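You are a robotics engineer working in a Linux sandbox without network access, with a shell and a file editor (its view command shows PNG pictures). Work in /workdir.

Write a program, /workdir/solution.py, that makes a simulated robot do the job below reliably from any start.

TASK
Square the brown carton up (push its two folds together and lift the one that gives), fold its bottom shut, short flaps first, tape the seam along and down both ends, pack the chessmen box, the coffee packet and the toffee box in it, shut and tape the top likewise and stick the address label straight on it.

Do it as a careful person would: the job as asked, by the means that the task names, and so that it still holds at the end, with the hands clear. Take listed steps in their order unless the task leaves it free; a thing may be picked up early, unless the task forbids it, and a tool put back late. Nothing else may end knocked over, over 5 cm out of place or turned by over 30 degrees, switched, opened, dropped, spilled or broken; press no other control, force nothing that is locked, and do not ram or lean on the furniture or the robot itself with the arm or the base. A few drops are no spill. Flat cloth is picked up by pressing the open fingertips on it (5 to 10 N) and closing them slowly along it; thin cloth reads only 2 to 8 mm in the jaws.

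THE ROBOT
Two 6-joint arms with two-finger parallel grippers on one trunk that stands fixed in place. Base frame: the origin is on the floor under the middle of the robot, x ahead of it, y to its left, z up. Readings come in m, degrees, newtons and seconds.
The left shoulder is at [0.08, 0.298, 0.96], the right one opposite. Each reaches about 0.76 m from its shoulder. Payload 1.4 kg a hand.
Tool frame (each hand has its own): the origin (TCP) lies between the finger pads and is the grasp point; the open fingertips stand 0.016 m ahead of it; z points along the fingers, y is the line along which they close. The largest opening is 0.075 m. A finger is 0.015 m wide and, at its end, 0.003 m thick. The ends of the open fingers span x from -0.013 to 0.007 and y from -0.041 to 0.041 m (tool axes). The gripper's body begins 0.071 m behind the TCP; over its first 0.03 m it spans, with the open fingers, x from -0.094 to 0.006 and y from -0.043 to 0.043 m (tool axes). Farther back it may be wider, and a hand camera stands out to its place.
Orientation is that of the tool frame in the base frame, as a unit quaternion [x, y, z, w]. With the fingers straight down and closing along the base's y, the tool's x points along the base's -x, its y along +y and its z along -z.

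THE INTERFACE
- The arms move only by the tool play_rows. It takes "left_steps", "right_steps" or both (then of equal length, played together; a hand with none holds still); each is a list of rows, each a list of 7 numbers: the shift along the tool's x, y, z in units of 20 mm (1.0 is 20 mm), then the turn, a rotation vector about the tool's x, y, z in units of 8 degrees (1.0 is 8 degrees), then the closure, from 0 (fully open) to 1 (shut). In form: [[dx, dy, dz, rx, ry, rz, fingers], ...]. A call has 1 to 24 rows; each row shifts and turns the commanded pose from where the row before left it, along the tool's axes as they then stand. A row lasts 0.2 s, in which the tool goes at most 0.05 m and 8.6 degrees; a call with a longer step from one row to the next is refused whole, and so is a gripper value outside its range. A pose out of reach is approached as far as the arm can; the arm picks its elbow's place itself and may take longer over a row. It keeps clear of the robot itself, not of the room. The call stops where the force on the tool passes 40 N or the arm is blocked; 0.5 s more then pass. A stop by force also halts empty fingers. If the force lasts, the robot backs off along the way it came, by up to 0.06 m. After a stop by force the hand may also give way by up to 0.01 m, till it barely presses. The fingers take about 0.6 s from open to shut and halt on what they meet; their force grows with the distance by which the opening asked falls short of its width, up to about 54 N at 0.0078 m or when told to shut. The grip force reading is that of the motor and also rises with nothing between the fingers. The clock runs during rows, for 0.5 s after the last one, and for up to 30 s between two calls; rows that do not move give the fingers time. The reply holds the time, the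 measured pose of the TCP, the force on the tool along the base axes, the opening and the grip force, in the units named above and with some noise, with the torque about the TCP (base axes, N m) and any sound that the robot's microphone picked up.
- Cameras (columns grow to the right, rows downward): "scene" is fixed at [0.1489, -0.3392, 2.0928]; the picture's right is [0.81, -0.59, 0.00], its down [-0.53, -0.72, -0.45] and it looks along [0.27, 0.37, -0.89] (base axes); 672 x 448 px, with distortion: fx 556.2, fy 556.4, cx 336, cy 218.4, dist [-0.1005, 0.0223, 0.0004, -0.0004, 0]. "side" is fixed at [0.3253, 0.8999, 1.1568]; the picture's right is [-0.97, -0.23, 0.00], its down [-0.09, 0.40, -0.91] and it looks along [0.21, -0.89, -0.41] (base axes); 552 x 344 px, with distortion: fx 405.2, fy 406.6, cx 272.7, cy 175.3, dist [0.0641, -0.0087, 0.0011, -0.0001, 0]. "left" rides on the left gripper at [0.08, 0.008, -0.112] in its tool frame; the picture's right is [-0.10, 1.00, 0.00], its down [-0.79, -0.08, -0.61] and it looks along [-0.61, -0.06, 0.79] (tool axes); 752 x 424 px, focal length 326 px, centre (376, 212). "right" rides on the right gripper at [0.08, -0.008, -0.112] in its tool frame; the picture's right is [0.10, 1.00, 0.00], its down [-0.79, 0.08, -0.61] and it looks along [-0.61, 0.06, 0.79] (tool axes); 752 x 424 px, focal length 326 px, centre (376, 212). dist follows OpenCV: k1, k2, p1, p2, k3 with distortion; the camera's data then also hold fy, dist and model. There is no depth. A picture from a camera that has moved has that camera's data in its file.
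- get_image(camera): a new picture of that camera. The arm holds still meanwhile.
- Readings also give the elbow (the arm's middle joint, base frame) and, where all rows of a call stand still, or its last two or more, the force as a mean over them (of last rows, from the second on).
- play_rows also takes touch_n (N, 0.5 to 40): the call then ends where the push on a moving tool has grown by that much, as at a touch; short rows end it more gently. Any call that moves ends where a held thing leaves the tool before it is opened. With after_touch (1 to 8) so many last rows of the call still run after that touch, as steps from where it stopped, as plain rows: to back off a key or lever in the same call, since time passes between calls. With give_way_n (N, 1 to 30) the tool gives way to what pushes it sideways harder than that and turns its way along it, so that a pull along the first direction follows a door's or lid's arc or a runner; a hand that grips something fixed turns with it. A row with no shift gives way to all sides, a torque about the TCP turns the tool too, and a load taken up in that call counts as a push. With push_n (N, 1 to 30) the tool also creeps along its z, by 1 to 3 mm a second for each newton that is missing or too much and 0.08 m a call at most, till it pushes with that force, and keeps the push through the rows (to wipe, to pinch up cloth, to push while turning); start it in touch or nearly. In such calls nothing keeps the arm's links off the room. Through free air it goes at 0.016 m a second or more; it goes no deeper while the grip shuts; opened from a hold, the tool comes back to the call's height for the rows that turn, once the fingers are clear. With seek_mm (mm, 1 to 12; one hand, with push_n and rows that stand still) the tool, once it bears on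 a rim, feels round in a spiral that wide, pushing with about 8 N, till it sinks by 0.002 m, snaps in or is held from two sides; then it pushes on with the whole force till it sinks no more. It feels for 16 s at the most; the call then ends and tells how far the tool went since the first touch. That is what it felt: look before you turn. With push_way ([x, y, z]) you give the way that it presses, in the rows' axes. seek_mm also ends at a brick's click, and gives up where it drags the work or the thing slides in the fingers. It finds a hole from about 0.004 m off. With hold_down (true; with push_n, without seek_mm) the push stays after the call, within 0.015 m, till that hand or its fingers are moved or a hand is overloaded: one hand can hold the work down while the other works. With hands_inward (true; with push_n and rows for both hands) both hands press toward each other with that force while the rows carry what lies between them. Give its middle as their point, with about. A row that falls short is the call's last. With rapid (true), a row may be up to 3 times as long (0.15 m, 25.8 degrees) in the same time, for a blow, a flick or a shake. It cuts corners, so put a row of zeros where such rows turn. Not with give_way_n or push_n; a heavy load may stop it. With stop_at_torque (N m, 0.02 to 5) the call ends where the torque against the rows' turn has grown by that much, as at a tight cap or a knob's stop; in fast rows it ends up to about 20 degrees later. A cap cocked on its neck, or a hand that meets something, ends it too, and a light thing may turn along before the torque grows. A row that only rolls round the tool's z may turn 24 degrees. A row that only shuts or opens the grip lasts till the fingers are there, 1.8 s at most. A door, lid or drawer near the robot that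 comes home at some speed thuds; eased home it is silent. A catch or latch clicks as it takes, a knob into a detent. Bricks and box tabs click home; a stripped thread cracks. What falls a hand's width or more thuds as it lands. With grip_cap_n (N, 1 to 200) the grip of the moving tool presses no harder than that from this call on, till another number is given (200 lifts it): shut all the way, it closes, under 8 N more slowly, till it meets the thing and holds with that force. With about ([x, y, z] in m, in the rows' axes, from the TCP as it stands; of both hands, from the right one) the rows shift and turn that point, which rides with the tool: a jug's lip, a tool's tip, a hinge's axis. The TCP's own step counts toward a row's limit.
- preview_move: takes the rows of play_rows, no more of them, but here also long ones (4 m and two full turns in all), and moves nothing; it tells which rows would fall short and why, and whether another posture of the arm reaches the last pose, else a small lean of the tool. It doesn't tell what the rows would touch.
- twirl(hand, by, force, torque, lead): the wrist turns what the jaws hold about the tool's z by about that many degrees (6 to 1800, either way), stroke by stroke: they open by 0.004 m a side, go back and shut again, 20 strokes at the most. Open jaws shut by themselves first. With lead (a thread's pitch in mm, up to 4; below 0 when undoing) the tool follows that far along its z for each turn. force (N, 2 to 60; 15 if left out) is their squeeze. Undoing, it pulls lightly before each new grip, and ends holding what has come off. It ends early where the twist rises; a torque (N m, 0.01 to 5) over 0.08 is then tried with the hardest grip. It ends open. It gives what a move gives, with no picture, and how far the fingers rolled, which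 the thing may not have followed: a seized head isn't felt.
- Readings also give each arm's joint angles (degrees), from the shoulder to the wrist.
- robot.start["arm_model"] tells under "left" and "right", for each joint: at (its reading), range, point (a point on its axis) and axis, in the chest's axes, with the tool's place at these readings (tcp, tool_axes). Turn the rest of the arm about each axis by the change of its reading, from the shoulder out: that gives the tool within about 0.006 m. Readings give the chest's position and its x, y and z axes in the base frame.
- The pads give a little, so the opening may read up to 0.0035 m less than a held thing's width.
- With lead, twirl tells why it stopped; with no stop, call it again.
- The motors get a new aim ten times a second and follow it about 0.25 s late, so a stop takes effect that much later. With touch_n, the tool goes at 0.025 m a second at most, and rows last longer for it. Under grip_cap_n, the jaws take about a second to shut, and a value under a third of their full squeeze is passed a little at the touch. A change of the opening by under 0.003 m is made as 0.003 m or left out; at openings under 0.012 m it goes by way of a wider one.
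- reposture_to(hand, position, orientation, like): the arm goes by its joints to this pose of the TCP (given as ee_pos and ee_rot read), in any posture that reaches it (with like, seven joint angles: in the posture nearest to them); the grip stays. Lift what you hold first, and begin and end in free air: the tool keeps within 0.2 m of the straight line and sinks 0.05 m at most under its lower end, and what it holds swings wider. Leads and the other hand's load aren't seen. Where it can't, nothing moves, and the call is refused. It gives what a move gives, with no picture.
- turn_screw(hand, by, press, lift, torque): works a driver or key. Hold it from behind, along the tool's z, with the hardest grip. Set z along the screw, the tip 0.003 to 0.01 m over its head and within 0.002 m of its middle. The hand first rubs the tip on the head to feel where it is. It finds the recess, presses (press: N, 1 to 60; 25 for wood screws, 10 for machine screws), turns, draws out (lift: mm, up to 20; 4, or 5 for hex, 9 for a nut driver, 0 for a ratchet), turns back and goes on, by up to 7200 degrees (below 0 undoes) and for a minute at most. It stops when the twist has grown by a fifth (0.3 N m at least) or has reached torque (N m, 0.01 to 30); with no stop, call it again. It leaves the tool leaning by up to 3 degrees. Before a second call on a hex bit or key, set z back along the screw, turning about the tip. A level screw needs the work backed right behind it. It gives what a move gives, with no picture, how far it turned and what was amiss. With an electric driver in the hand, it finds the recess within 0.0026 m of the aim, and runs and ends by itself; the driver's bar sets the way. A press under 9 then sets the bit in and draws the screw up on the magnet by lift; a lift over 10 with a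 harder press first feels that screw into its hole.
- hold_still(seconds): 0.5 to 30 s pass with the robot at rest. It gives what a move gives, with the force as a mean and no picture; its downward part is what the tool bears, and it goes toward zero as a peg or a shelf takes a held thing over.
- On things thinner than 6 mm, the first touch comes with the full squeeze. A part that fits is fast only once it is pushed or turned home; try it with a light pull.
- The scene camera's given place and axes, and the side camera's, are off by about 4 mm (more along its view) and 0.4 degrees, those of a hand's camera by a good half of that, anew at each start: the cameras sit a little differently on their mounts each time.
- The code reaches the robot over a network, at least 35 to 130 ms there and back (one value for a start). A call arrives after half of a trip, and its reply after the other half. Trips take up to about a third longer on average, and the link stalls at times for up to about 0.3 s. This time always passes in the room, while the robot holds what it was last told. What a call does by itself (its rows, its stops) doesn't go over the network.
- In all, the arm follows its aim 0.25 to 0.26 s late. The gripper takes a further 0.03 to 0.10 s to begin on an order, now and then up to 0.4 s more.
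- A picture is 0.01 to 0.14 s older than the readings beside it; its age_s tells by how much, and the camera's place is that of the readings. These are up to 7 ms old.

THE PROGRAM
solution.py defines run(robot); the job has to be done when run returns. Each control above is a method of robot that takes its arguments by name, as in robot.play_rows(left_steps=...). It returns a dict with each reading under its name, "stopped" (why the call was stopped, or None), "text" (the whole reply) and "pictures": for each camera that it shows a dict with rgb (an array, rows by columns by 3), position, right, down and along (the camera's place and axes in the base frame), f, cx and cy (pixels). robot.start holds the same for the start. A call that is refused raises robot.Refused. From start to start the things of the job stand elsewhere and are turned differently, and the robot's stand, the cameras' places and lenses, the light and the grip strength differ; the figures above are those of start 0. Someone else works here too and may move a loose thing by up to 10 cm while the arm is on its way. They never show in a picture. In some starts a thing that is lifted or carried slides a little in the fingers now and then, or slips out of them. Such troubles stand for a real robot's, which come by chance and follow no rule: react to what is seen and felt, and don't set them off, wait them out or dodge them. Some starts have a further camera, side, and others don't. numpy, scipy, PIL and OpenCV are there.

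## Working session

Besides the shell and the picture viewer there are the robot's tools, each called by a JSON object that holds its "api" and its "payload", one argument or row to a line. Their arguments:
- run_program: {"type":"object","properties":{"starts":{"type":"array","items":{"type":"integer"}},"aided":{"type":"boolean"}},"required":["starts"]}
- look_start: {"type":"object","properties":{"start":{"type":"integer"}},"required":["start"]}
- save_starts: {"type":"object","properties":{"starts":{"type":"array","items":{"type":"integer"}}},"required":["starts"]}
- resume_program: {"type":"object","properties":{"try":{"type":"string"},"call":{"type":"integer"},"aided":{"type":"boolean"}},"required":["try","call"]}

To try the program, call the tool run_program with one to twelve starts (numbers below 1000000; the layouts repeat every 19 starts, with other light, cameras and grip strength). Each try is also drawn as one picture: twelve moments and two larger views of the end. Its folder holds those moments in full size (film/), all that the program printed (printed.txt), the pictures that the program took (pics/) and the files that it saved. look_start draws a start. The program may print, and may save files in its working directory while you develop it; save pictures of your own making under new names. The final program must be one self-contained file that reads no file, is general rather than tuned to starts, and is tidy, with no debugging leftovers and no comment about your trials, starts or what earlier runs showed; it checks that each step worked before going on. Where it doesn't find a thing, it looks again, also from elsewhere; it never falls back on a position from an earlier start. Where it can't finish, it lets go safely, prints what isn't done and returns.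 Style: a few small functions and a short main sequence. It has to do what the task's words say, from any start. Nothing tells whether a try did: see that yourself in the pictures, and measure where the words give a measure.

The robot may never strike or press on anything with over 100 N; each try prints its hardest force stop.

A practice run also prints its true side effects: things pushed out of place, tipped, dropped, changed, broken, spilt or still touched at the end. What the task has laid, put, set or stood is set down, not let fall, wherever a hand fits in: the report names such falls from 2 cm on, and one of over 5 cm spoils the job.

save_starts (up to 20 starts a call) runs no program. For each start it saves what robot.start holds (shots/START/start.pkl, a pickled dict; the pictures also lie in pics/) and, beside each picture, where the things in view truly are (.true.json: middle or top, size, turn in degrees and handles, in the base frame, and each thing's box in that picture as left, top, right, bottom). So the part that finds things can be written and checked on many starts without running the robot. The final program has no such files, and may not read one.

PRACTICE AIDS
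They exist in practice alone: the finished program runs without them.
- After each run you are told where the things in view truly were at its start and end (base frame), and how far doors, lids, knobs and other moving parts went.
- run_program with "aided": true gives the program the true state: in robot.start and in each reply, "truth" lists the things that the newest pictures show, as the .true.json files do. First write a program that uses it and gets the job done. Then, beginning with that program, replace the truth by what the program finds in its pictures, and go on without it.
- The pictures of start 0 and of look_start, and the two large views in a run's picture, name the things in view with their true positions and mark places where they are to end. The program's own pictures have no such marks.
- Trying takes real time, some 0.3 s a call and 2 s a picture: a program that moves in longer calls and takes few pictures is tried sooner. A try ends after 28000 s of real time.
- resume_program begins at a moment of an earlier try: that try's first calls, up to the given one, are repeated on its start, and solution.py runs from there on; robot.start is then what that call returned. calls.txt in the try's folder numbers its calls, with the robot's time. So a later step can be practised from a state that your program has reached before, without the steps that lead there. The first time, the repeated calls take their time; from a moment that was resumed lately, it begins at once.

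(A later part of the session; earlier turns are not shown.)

```bash
cd /workdir && ls && cat src/30_hand.py src/55_goods.py
```

```text
__pycache__
exp
old
pics
runs
shots
solution.py
src
start0
tools
v


def grid(xs, ys, yaws):
    """Poses on the floor's plan; x and y are in centimetres."""
    turns = [turn(Z, yaw) for yaw in yaws]
    return [pose((x / 100, y / 100, 0), R) for x, y, R in product(xs, ys, turns)]


def effort(A, B):
    """A handicap for going from one pose to another."""
    return 3 * np.linalg.norm((A - B)[:2, 3]) + 0.25 * np.linalg.norm((A - B)[:3, :3])


def set_on(thing, T, lift=0.0):
    """The thing in this pose, but at the height where it rests on the table."""
    return thing.moved(up(T, TABLE + lift - thing.moved(T).boxes()[..., 2].min()))


def footprint(T, *spans):
    """A place on the table, as rectangles around a pose."""
    return Thing(up(T, TABLE - T[2, 3]), [block(x, y, (0, 0.15)) for x, y in spans])


def confirm(b, room, name, views=None):
    """Make sure, with the hand close by, that a thing is still where it was."""
    before = room.things[name]
    if not locate(room, name, views or look(b), [before]):
        room.lost.add(name)
        raise Trouble(f"the {name} is out of sight")
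    require(effort(before.pose, room.things[name].pose) < 0.1, f"the {name} has moved")
    return room.things[name]


def clamp(b, hand, width, force=200):
    b.grip(hand, 1, 6, grip_cap_n=force)
    require(0.85 * width - 0.002 < b.opening(hand) < width + 0.006, f"the {hand} hand has no proper grip")
    b.clamped[hand] = b.opening(hand)


def let_go(b, room, hand, gap):
    room.held.pop(hand, None)
    b.load[hand] = (0, Z)
    b.grip(hand, max(0, 1 - gap / 0.075), 3)


def pick(b, room, hand, name, grip):
    """Take the gun or a good from above and lift it a little."""
    weight, force = (2, 16) if name in GOODS else (3, 200)
    b.closure[hand] = 0 if name in GOODS else 0.3
    room.travel(hand, up(room.things[name].pose @ grip, 0.055), keep=0.02, rest=1)
    thing = confirm(b, room, name)
    b.move(**{hand: [up(thing.pose @ grip, 0.05), thing.pose @ grip]}, speed=0.07)
    clamp(b, hand, thing.size[1], force)
    check(b, room, "gripped")
    room.homes.setdefault(name, thing.pose)
    room.lost.add(name)
    room.held[hand], b.load[hand] = (name, grip), (weight, at(inv(grip), thing.parts.mean((0, 1))))
    b.move(**{hand: up(thing.pose @ grip, 0.025)}, speed=0.08)


def put(b, room, hand, T):
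    name, grip = room.held[hand]
    thing = set_on(room.things[name], T)
    room.travel(hand, up(thing.pose @ grip, 0.025), keep=0.015, speed=0.15)
    b.move(**{hand: thing.pose @ grip}, speed=0.05)
    check(b, room, "put")
    room.things[name] = thing
    let_go(b, room, hand, thing.size[1] + 0.03)
    b.move(**{hand: up(thing.pose @ grip, 0.055)}, speed=0.1)


def from_above(grip, *poses):
    return [up(T @ grip, z) for T in poses for z in (0.055, 0)]


def pressers(hand, points):
    """Options for pressing on these points with the edge of the shut fingers."""
    side = 1 if hand == "left" else -1
    for azimuth, tilt, facing in product(range(-30, 121, 15), (25, 40, 52, 62), (1, -1)):
        R = turn(Z, -side * azimuth) @ turn(Y, -tilt) @ turn(Z, 90 * facing) @ DOWN
        way = [tip(p, R, (0, -0.003 * facing, TIP)) for p in points]
        yield {hand: way + [back(way[0], 0.03), back(way[-1], 0.03)]}, tilt / 150 + abs(azimuth - 75) / 300, way


def drag(b, room, name, goal, spots, force):
    """Slide a thing toward the goal by fingertips on these spots of it, pressed down with this force.

    A good so far off that only the finger's smooth back meets it gets a light, brisk stroke."""
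    thing, ways = room.things[name], {}
    poses = [blend(thing.pose, goal, s) for s in np.linspace(0, 1, 5)]
    for hand, spot in spots.items():
        ways[hand] = require(room.choose(pressers(hand, [at(T, spot) for T in poses]), ("fingers", name), gap=0), f"the {name} is out of reach")
        b.closure[hand] = 1
        room.travel(hand, back(ways[hand][0], 0.03), keep=0.02, rest=1)
    confirm(b, room, name)
    room.things[name] = thing.moved(goal)
    force, speed = (5, 0.18) if name in GOODS and ways[hand][0][2, 2] > -0.7 else (force, 0.06)
    b.move(**{h: [w[0], Step(w[0], -force * Z)] for h, w in ways.items()}, speed=0.06)
    b.move(**{h: [Step(B, force * (0.5 * unit((B - A)[:3, 3] + 1e-4 * Z) - Z)) for A, B in zip(w, w[1:])] for h, w in ways.items()}, speed=speed)
    check(b, room, "dragged")
    b.move(**{h: [w[-1], back(w[-1], 0.03)] for h, w in ways.items()}, speed=0.08, rest=1)
    find(b, room, name, *(thing.moved(T) for T in poses[::-1]))
    rest(b, room, *spots)


ANYWHERE = grid(range(24, 65, 4), range(-44, 77, 4), range(0, 180, 30))
ACROSS = (-0.034, 0.029, -0.003)


def unpacked(room):
    return sorted((name for name in GOODS if name in room.things), key=lambda name: room.things[name].pose[0, 3])


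def brick_grip(good, azimuth, lean, along=0.0, tilt=0):
    """The tool's pose in a good's frame, with the jaws across its width."""
    return spun(Z, azimuth) @ pose((along, 0, good.size[2] / 2 - 0.006 - 0.00015 * max(lean, 0)), turn(X, tilt) @ leaning(0, lean))


def grips_on(room, name):
    """The hands and grips, with handicaps, that can take a good where it lies."""
    good = room.things[name]
    grips = [(hand, brick_grip(good, azimuth, lean, -end * (good.size[0] / 2 - 0.025), tilt), 0.4 * end + lean / 400 + abs(tilt) / 30)
             for hand, azimuth, lean, end, tilt in product(HANDS, (0, 180), range(0, 51, 10), (0, 1), (0, -10, 10))]
    grips = [g for g in grips if room.body.arm[g[0]].solve(good.pose @ g[1])[1] > 3]
    return [(hand, grip, cost) for hand, grip, cost in grips if room.choose([({hand: from_above(grip, good.pose)}, 0, True)], (name,), 0.075)]


def packing_grip(room, name, good):
    """Which way round the left hand can take a good with upright fingers, or None."""
    return room.choose([({"left": from_above(brick_grip(good, a, -1, 0.02), good.pose)}, 0, a) for a in (0, 180)], (name, "resting"), 0.075, least=0.3)


def shift(b, room, name, places, wanted):
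    """Put a good on one of these places where it is as wanted; tells whether there was one."""
    good = room.things[name]
    places = sorted((up(T, good.pose[2, 3]) for T in places), key=partial(effort, good.pose))
    grips = sorted(grips_on(room, name), key=lambda g: g[2])[:24]
    places = islice((T for T in places if room.spare(good.moved(T), (name,), 0.015) > 0.03 and wanted(good.moved(T))), 60 * bool(grips))
    options = [({hand: from_above(grip, T, good.pose)}, cost + 0.2 * effort(T, good.pose), (hand, grip, T))
               for place in places for T in (place, place @ spun(Z, 180)) for hand, grip, cost in grips]
    chosen = room.choose(options, (name, "resting"), 0.075)
    if chosen:
        hand, grip, T = chosen
        pick(b, room, hand, name, grip)
        put(b, room, hand, T)
        find(b, room, name)
        rest(b, room, hand)
    return bool(chosen)


def touches_on(room, name, *poses):
    """The hands, with spots on its top, that can press on a good or the gun where it lies and in these further poses."""
    good = room.things[name]
    middle = good.size[2] / 2 * Z if name in GOODS else ROLL + 0.027 * Z
    touches = [(hand, middle + along * X) for along, hand in product((0, -0.025, 0.025), HANDS)]
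    touches.sort(key=lambda touch: max(0.66, np.linalg.norm((at(good.pose, touch[1]) - room.body.arm[touch[0]].base)[:2])))
    return [(hand, spot) for hand, spot in touches if room.choose(pressers(hand, [at(T, spot) for T in (good.pose, *poses)]), ("fingers", name), 0)]


def fetch(b, room, name, wanted):
    """Draw a thing that no hand can grip to where it is as wanted, with a fingertip on its top; tells whether there was a way."""
    good = room.things[name]
    least = min(0.005, room.spare(good, (name,)) - 0.003)
    for T in sorted(grid(range(-24, 13, 2), range(-16, 17, 2), [0]) @ good.pose, key=partial(effort, good.pose)) if touches_on(room, name) else ():
        way = [blend(good.pose, T, s) for s in (0.25, 0.5, 0.75, 1)]
        spare = [room.spare(good.moved(P), (name,)) for P in way]
        if spare[-1] > 0.025 and min(spare) > least and wanted(good.moved(T)) and (touches := touches_on(room, name, *way)):
            drag(b, room, name, T, dict(touches[:1]), 12)
            return True
    return False


def lowered(carton, good, across, floor):
    """The left hand's pose with a good inside the open carton; near a wall it leans away from that."""
    tilt = np.interp(across, (ACROSS[0], 0, ACROSS[1]), (-12, 0, 4.5))
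    R = turn(X, tilt) @ turn(Y, -11 * ramp(floor, 0.09, 0.2))
    return carton.pose @ pose((-0.014, across, floor + good.size[2] / 2 + 0.0005 * abs(tilt) - RIM[1]), R) @ brick_grip(good, 0, -1, 0.02)


def stow(b, room, name):
    """Set a good down in the open carton: the second goes beside the first and the third on top of both."""
    good, count = room.things[name], len(room.packed)
    floor = max(below.size[2] for below in room.packed) if count == 2 else 0
    pick(b, room, "left", name, brick_grip(good, packing_grip(room, name, good), -1, 0.02))
    room.travel("left", lowered(room.things["carton"], good, 0, 0.21), keep=0.02, speed=0.15, rest=1)
    inside, over = partial(lowered, confirm(b, room, "carton"), good), max(0.055, floor + 0.03)
    way = [inside(0, 0.2), inside(0, 0.14), inside(0, 0.09)]
    b.move(left=way, speed=0.08)
    for across in (ACROSS[count], ACROSS[count] + 0.006):
        b.move(left=[inside(across, over), inside(across, floor)], speed=0.05)
        check(b, room, "down")
        if b.lag("left")[2] < 0.012:
            let_go(b, room, "left", good.size[1] + 0.007)
            room.packed.append(room.things.pop(name))
            return b.move(left=[back(b.goal["left"].T, 0.04), *way[::-1]], speed=0.08)
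        b.move(left=inside(across, over), speed=0.08)
    b.move(left=way[::-1], speed=0.08)
    raise Trouble(f"the {name} doesn't go down in the carton")


def easy_to_grip(room, name, good):
    return len(grips_on(room.besides(**{name: good}), name)) > 4


def give_way(b, room, name, other):
    """Move the other good away from the line between this one and the middle of the table."""
    line = np.linspace(room.things[name].pose[:3, 3], (0.42, 0, TABLE), 12)

    def away(good):
        return distances(line, good.solid()).min() > 0.12 and easy_to_grip(room, other, good)

    if not grips_on(room, other):
        return fetch(b, room, other, partial(easy_to_grip, room, other))
    return not away(room.things[other]) and shift(b, room, other, ANYWHERE, away)


def pack(b, room, name):
    """Slide the open carton aside, get a good to where the left hand can take it upright, and stow it."""
    def handy(good, slack=0.01):
        return all(packing_grip(room, name, good.moved(pose((x, y, 0)) @ good.pose)) is not None for x, y in set(product((slack, -slack), repeat=2)))

    for _ in range(12 * (name in room.things)):
        bring(b, room, room.places["packing"].pose)
        if handy(room.things[name], 0):
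            return stow(b, room, name)
        require(shift(b, room, name, grid(range(26, 55, 2), range(-6, 31, 2), range(0, 180, 20)), handy)
                or not easy_to_grip(room, name, room.things[name]) and fetch(b, room, name, partial(easy_to_grip, room, name))
                or any(give_way(b, room, name, other) for other in unpacked(room) if other != name), f"the {name} is out of reach")
    require(name not in room.things, f"the {name} doesn't stay where it is put")
```

```bash
cd /workdir && cat src/70_places.py src/80_main.py src/27_look.py
```

```text
def reserve(room, name, ideal, spans, poses, skip, yaws=(0,), overhang=0.05):
    """Choose a place near the ideal one where this footprint has room and the hands reach these poses(place)."""
    ways = poses(np.eye(4))
    places = [pose(ideal[:3, 3]) @ T @ pose(R=ideal[:3, :3]) for T in grid(range(-5, 11), range(-7, 14), yaws)]
    options = [({h: T @ w for h, w in ways.items()}, 1.5 * effort(T, ideal), footprint(T, *spans)) for T in places]
    room.places[name] = require(room.choose(options, skip, 0.075, lambda place: room.spare(place, skip, overhang) > 0.01), f"there is no {name} place")
    print("place", name, room.places[name].pose[:2, 3], round(heading(room.places[name].pose)), room.ease)  # dbg
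    return room.places[name].pose


def working_poses(T):
    ways = dict(left=[], right=[at_ends(set_on(Carton(T), T).pose, away=0.025)[1].T])
    for c in (set_on(Carton(T), T), set_on(Carton(T, under=SHUT), T)):
        ways["left"] += [on_far_flap(c, 8).T, on_left_flap(c, -20).T, *roller_approach(c), roller(c, TAPING, -0.1, RADIUS, 72).T, roller(c, TAPING, END + 0.04, -0.04, 55).T,
                         roller(c, TAPING, END + 0.012, RADIUS, 45).T]
        ways["right"] += [astride(c, 100).T, holder(c, -0.02), *sidestep(c)]
    return ways


def lying_poses(T):
    lying = set_on(Carton(T), T @ spun(X, 90))
    left, right = at_ends(lying.pose, away=0.025)
    return dict(left=[left.T], right=[right.T, *scoop(lying.renamed(turn(Z, -90) @ LYING))])


def packing_poses(T):
    c = set_on(Carton(T, under=SHUT), T)
    return dict(left=[lowered(c, GOODS["chessmen box"], *p) for p in ((0, 0.21), (0, 0.14), (ACROSS[0], 0), (ACROSS[1], 0))], right=[c.flap(0) @ HOLD])


def plan_places(b, room):
    """Decide where the carton is squared, shut, laid on its side and packed."""
    loose = ("carton", "gun", *(name for name in GOODS if grips_on(room, name)))
    work = reserve(room, "work", pose((0.4, 0.13, 0), turn(Z, 48)), [((-0.12, 0.12), (-0.085, 0.085)), ((-0.175, 0.175), (-0.03, 0.03))], working_poses, loose, (0, -4))
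    reserve(room, "lying", pose(work[:3, 3] + (0.04, -0.02, -TABLE), turn(Z, 103)), [((-0.14, 0.14), (-0.07, 0.13))], lying_poses, loose, (-6, 0, 6, 12), 0.1)
    reserve(room, "packing", pose((-0.02, 0.13, -TABLE)) @ work, [((-0.12, 0.12), (-0.085, 0.085))], packing_poses, loose, overhang=0.07)
    room.places["flat"] = squaring_place(room, loose)[2]


def make_room(b, room):
    """Clear the carton's places, and move goods from where it would later stand in the way of the hands."""
    def aside(ways, good, margin=0.025, least=3):
        later = room.besides(**{"carton": set_on(Carton(np.eye(4), under=SHUT), room.places["packing"].pose), name: good})
        return min(between(good, place.solid()) for place in room.places.values()) > margin and len(ways(later, name)) >= least

    park_gun(b, room)
    for name in unpacked(room):
        if aside(grips_on, room.things[name], 0.005, 2):
            continue
        if grips_on(room, name):
            require(shift(b, room, name, ANYWHERE, partial(aside, grips_on)) or aside(grips_on, room.things[name], 0, 0), f"there is no place for the {name}")
        elif not aside(touches_on, room.things[name], 0.005, 2):
            fetch(b, room, name, partial(aside, touches_on))


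def free_hand(b, room, hand):
    """Put back what is carried, let go of the carton and draw the hand back. Only the label stays in hand."""
    if hand in room.held and b.clamped.get(hand):
        put(b, room, hand, room.things[room.held[hand][0]].pose)
    elif hand in b.clamped or b.closure[hand] == 1 and b.opening(hand) > 0.001:
        let_go(b, room, hand, b.opening(hand) + 0.03)
        b.move(**{hand: back(b.goal[hand].T, 0.04)}, speed=0.08)
    if hand not in room.held:
        rest(b, room, hand)


def free_hands(b, room):
    """Stop pressing and free both hands; one that is stopped backs off and lets the other go first."""
    with suppress(Trouble):
        b.move(**{hand: b.goal[hand].T for hand in HANDS})
    for hand in HANDS * 3:
        try:
            free_hand(b, room, hand)
        except Trouble as trouble:
            print("Trouble:", trouble)
            T = b.goal[hand].T
            with suppress(Trouble):
                b.move(**{hand: pose((0, 0.03 * b.arm[hand].side, 0.015)) @ T if "other arm" in str(trouble) else back(T, 0.035)}, speed=0.18)
    for hand in HANDS:
        free_hand(b, room, hand)


def review(b, room):
    """See where everything is now."""
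    views = look(b)
    for name in [name for name in room.things if name in MODELS and not room.held]:
        guesses = postures(room) if name == "carton" else [room.things[name]]
        if not locate(room, name, views, guesses) and name in ("carton", *room.lost):
            find(b, room, name, *guesses)


def with_room(task):
    def step(b, room):
        make_room(b, room)
        task(b, room)
    return step


def put_gun_back(b, room):
    if effort(room.things["gun"].pose, room.homes["gun"]) > 0.08:
        move_gun(b, room, [room.homes["gun"]])
        rest(b, room, "left")


STEPS = [("find the things", survey), ("plan the work", plan_places), ("lay the carton ready", with_room(slide_flat)), ("square the carton", with_room(square)), ("stand it up", with_room(stand)),
         ("shut and tape the bottom", with_room(seal)), ("lay the carton on its side", with_room(lay)), ("stand it on its bottom", with_room(stand)),
         *((f"pack the {name}", partial(pack, name=name)) for name in GOODS),
         ("shut and tape the top", with_room(seal)), ("stick the label on", address), ("put the tape gun back", put_gun_back)]


def attempt(b, room, step):
    """Do a step from free hands and a fresh look; if something goes wrong, begin it again."""
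    for _ in range(6):
        try:
            if room.places:
                free_hands(b, room)
                review(b, room)
            step(b, room)
            return True
        except (Trouble, b.robot.Refused) as trouble:
            print("Trouble:", trouble)
            troubled(b, room)  # dbg
    return False


def work(b, room, first=0, last=99):
    for k, (text, step) in list(enumerate(STEPS))[first:last + 1]:
        mark(b, room, k, text)
        if not attempt(b, room, step):
            print("Not done:", "; ".join(text for text, _ in STEPS[k:]))
            return attempt(b, room, free_hands)


def run(robot):
    b = Body(robot)
    work(b, Room(b))


def viewpoint(target, azimuth, slant, distance, roll=0):
    """The tool's pose from which its camera sees the target beyond the fingertips."""
    return back(pose(target, leaning(azimuth, slant) @ turn(Z, roll)), distance) @ inv(pose((0.08, 0, -0.112), aim((-0.36, 0, 0.93), X)))


REST = {"left": viewpoint((0.44, 0.15, 0.8), -60, 52, 0.46, 15), "right": viewpoint((0.44, 0.15, 0.8), 72, 58, 0.6, -20)}


def rest(b, room, *hands):
    for hand in hands:
        if not np.allclose(b.goal[hand].T, REST[hand], atol=1e-4):
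            room.travel(hand, REST[hand], rest=1)
        if b.closure[hand]:
            b.grip(hand, 0, 2)


def look(b):
    return [View(b, camera) for camera in b.mount]


def look_around(b, room, hand, target, count):
    """Pictures of a place by one hand, from postures that differ as much as they can."""
    arm, clearance, rng = b.arm[hand], room.gauge(hand, gap=0.075), np.random.default_rng(1)
    postures, views = [], []
    for azimuth, slant, roll, distance in rng.uniform((-180, 5, -180, 0.3), (180, 50, 180, 0.45), (1500, 4)):
        q, margin = arm.solve(viewpoint(target, azimuth, slant, distance, roll))
        if margin > 10 and abs(q[4] - 90) < 60 and clearance(q) > 0.05:
            postures.append(q)
    visited = [np.mean(postures, axis=0)] if postures else []
    for _ in postures[:count]:
        visited.append(max(postures, key=lambda q: np.linalg.norm((q - visited) / np.std(postures, axis=0).clip(1), axis=1).min()))
        room.travel(hand, arm.chain(visited[-1])[0], keep=0.04, rest=1)
        views.append(View(b, hand))
    return views


def calibrate(b, views, *things):
    """Find the joints' offsets and the arms' and cameras' true seats from pictures of flat things, and with them those things."""
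    cameras = list(b.mount)
    seats = [[0.002, 0.002, 0.003] + [0.25] * 3 if c in HANDS else [0.004, 0.004, 0.008] + [0.4] * 3 for c in cameras]
    spread = np.ravel([[0.6, 0.5, 0.5, 2.5, 2.5, 2.5], [0.01, 0.004, 0.004, 0.35, 0.35, 0.01]] * 2 + seats + [thing.spread()[:6] for thing in things])

    def placed(x):
        return [thing.moved(thing.pose @ nudge(d)) for thing, d in zip(things, x.reshape(-1, 6)[-len(things):])]

    def model(x):
        x = x.reshape(-1, 6)
        b.arm["left"].adjust(*x[:2])
        b.arm["right"].adjust(*x[2:4])
        b.mount = dict(zip(cameras, x[4:]))
        return [at(eye, boxes) for boxes, eye in product([thing.boxes() for thing in placed(x)], [inv(view.eye()) for view in views])]

    x, met = fit(views * len(things), [v.score(thing.colour) for thing in things for v in views], model, spread, (0.05, 0.04, 0.025, 0.015, 0.008, 0.005, 0.003, 0.003))
    for view in views:
        view.place()
    b.goal = {h: Step(b.tool(h)) for h in HANDS}
    print("calibrated", round(met, 2), *np.round(x.reshape(-1, 6)[:4] * ([[1] * 6, [1e3] * 3 + [1] * 3] * 2), 1))  # dbg
    require(met > 0.6, "the pictures don't agree")
    return placed(x)


def find_table(views):
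    places = cells((0, 0.7), (-0.8, 1), TABLE)
    grey = np.ma.masked_invalid(fuse(views, [v.score("grey") for v in views], places))
    near = (grey[4:] - grey[:-4])[:90, 80:290].mean(1).argmax() + 2
    rise = (grey[:, 4:] - grey[:, :-4])[near + 5:].mean(0)
    right, left = places[0, [rise[:95].argmax() + 2, rise[280:].argmin() + 282], 1]
    return Thing(np.eye(4), block((places[near, 0, 0], 1), (right, left), (0.5, TABLE)))


def cloud(views):
    """Points of printed detail that two hand cameras' pictures agree on."""
    marks, points = [], []
    for view in views:
        mask = view.cover([block((0.5, 1), (-0.2, 0.55), (TABLE, 1.02))]) & ~view.hidden
        keys, looks = cv2.SIFT_create(700, contrastThreshold=0.02).detectAndCompute(np.uint8(np.clip(170 * view.rgb.mean(2), 0, 255)), np.uint8(mask))
        if view.camera in HANDS and len(keys) > 1:
            marks.append((view.pose[:3, 3], np.c_[(cv2.KeyPoint_convert(keys) - view.centre) / view.focal, np.ones(len(keys))] @ view.pose[:3, :3].T, looks))
    for (p, rays_p, looks_p), (q, rays_q, looks_q) in combinations(marks, 2):
        for first, second in cv2.BFMatcher().knnMatch(looks_p, looks_q, 2):
            if first.distance < 0.8 * second.distance:
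                u, v = unit(rays_p[first.queryIdx]), unit(rays_q[first.trainIdx])
                s, t = np.linalg.lstsq(np.c_[u, -v], q - p, rcond=None)[0]
                if u @ v < 0.98 and np.linalg.norm(p + s * u - q - t * v) < 0.003:
                    points.append(p + s * u)
    return np.reshape(points, (-1, 3))


def find_leaflet(views):
    points = cloud(views)
    points = points[distances(points, np.array([block((0.5, 1.1), (-0.25, 0.6), (TABLE + 0.05, 1.02))]))[:, 0] < 0]
    require(len(points) > 10, "the leaflet isn't found")
    planes = [(np.abs((points - p) @ turn(Z, yaw) @ turn(Y, 28) @ X) < 0.005, yaw) for p in points[::1 + len(points) // 100] for yaw in range(-25, 26)]
    on, yaw = max(planes, key=lambda plane: plane[0].sum())
    x, y, z = (points[on] @ turn(Z, yaw)).T
    right, left = np.sort(y)[[1, -2]]
    foot = turn(Z, yaw) @ (np.median(x - (z - TABLE) * np.tan(np.radians(28))), (right + left) / 2, TABLE)
    half = max(0.215, 0.39 - (left - right) / 2)
    return Thing(pose(foot, turn(Z, yaw)), block((0, 0.03), (-half, half), (0, 0.3)) @ turn(Y, -28))


def refine(views, scores, thing, spread):
    """The share of a thing's outline that is met once it is fitted to the pictures, and the fitted thing."""
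    def model(x):
        boxes = thing.varied(x).boxes()[:thing.coloured]
        return [view.local(boxes) for view in views]

    x, met = fit(views, scores, model, spread, (0.02, 0.012, 0.006, 0.004))
    return met, thing.varied(x)


def locate(room, name, views, guesses, roam=0.14):
    """Bring a thing's pose up to date if these pictures show it within so far of one of the guesses, the likeliest first.

    Where its last place is hidden, only a very good match counts as a move."""
    def rated(guess, rank):
        met, thing = refine(views, scores, guess, guess.spread())
        free = distances(np.array([[*thing.pose[:2, 3], TABLE + 0.004]]), solids).min() > 0
        return free * met - 0.03 * min(rank, 2) - doubt * (min(effort(thing.pose, g.pose) for g in guesses) > 0.1), thing

    others = [thing for other, thing in room.things.items() if other not in (name, "table", "leaflet", *room.lost) and (name, other) != ("label", "feeder")]
    middle, colour = guesses[0].pose[:3, 3], guesses[0].colour
    scores = [v.score(colour, [box for t in others if v.local(t.pose[:3, 3])[2] < v.local(middle)[2] or {t.colour, colour} == {"brown", "wood"} for box in t.boxes()]) for v in views]
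    doubt = 0.1 if name in room.lost or name not in room.things or np.isfinite(fuse(views, scores, guesses[0].boxes().mean(1))).any() else 0.35
    low, high = room.things["table"].parts[0, [0, 7], :2] + np.c_[[1, -1]] * (-0.03 if name == "gun" else 0.04)
    area = np.c_[np.maximum(middle[:2] - roam, low), np.minimum(middle[:2] + roam, high)]
    taken = solids = np.concatenate([thing.solid() for thing in (*others, room.things["leaflet"])])
    yaws = range(-90, 90, 9) if name in GOODS else range(-180, 180, 8) if name in room.lost - {"label"} else range(-54, 55, 6)
    found = [rated(guess, rank) for rank, guess in enumerate(guesses)]
    for rank, guess in [*enumerate(guesses)] * 2:
        if max(met for met, _ in found) < 0.7:
            guess = search(views, scores, guess, area, yaws, taken)
            found.append(rated(guess, rank))
            taken = np.r_[taken, [guess.pose[:3, 3] + (CUBE - 0.5) * (0.03, 0.03, 0.3)]] if rank == len(guesses) - 1 else taken
    met, thing = max(found, key=lambda f: f[0])
    report(room, name, thing, met, len(found))  # dbg
    if met > 0.48:
        room.things[name] = room.seen[name] = thing
        room.lost.discard(name)
        if name == "label":
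            room.things["feeder"] = Thing(thing.pose, FEEDER)
    return met > 0.48


def find(b, room, name, *guesses):
    """Look for a thing where it was or may be now; failing that, look for it everywhere, also from elsewhere with the free hands."""
    guesses, views = list(guesses) or [room.things[name]], look(b)
    if not locate(room, name, views, guesses):
        room.lost.add(name)
        if not locate(room, name, views, guesses, roam=1):
            for hand in HANDS:
                if b.closure[hand] < 1 and not b.goal[hand].wrench.any():
                    views += look_around(b, room, hand, guesses[0].pose[:3, 3], 2)
                    rest(b, room, hand)
            require(locate(room, name, views + look(b), guesses, roam=1), f"the {name} isn't found")
    return room.things[name]


def postures(room):
    """How the carton may be by now: as intended, as last seen, or with its walls or long flaps sprung back."""
    c, seen = room.things["carton"], room.seen["carton"]
    sprung = [Carton(c.pose, c.angle, c.under, c.over * (0.55, 1, 0.55, 1))] * bool(c.over[2] > 70 and not room.sealed)
    return [c] + [seen] * (seen is not c) + sprung + [c.varied(change * np.eye(11)[6]) for change in (-25, -50, -70) if seen.angle < 78 and c.angle + change > 0]


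def survey(b, room):
    """Calibrate the arms and find everything on the table."""
    room.things = {"unseen": Thing(np.eye(4), [block((0.1, 1), (-0.7, 0.9), (0.5, 0.82)), block((0.57, 1), (-0.2, 0.55), (0.5, 1.02))])}
    rest(b, room, *sorted(HANDS, key=lambda h: -b.tool(h)[2, 3]))
    views = look(b)
    carton = search(views, [v.score("brown") for v in views], MODELS["carton"], ((0.15, 0.75), (-0.4, 0.6)), range(-60, 61, 6))
    for hand, side in zip(HANDS, (0.5, -0.22)):
        for target, count in ((carton.pose[:3, 3], 7), ((0.38, side, TABLE), 2)):
            views += look_around(b, room, hand, target, count) + [View(b, "scene")]
        rest(b, room, hand)
    room.seen["carton"], = calibrate(b, views, carton)
    room.things = dict(room.seen, table=find_table(views), leaflet=find_leaflet(views))
    for name in ("gun", "label", *GOODS):
        guess = MODELS[name].moved(pose(carton.pose[:3, 3] * (1, 1, 0)) @ MODELS[name].pose)
        if not locate(room, name, views, [guess], roam=1):
            find(b, room, name, guess)
    for hand in HANDS:
        views += look_around(b, room, hand, room.things["label"].pose[:3, 3], 3)
        rest(b, room, hand)
    room.things["carton"], room.things["label"] = calibrate(b, views, room.things["carton"], room.things["label"])
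```

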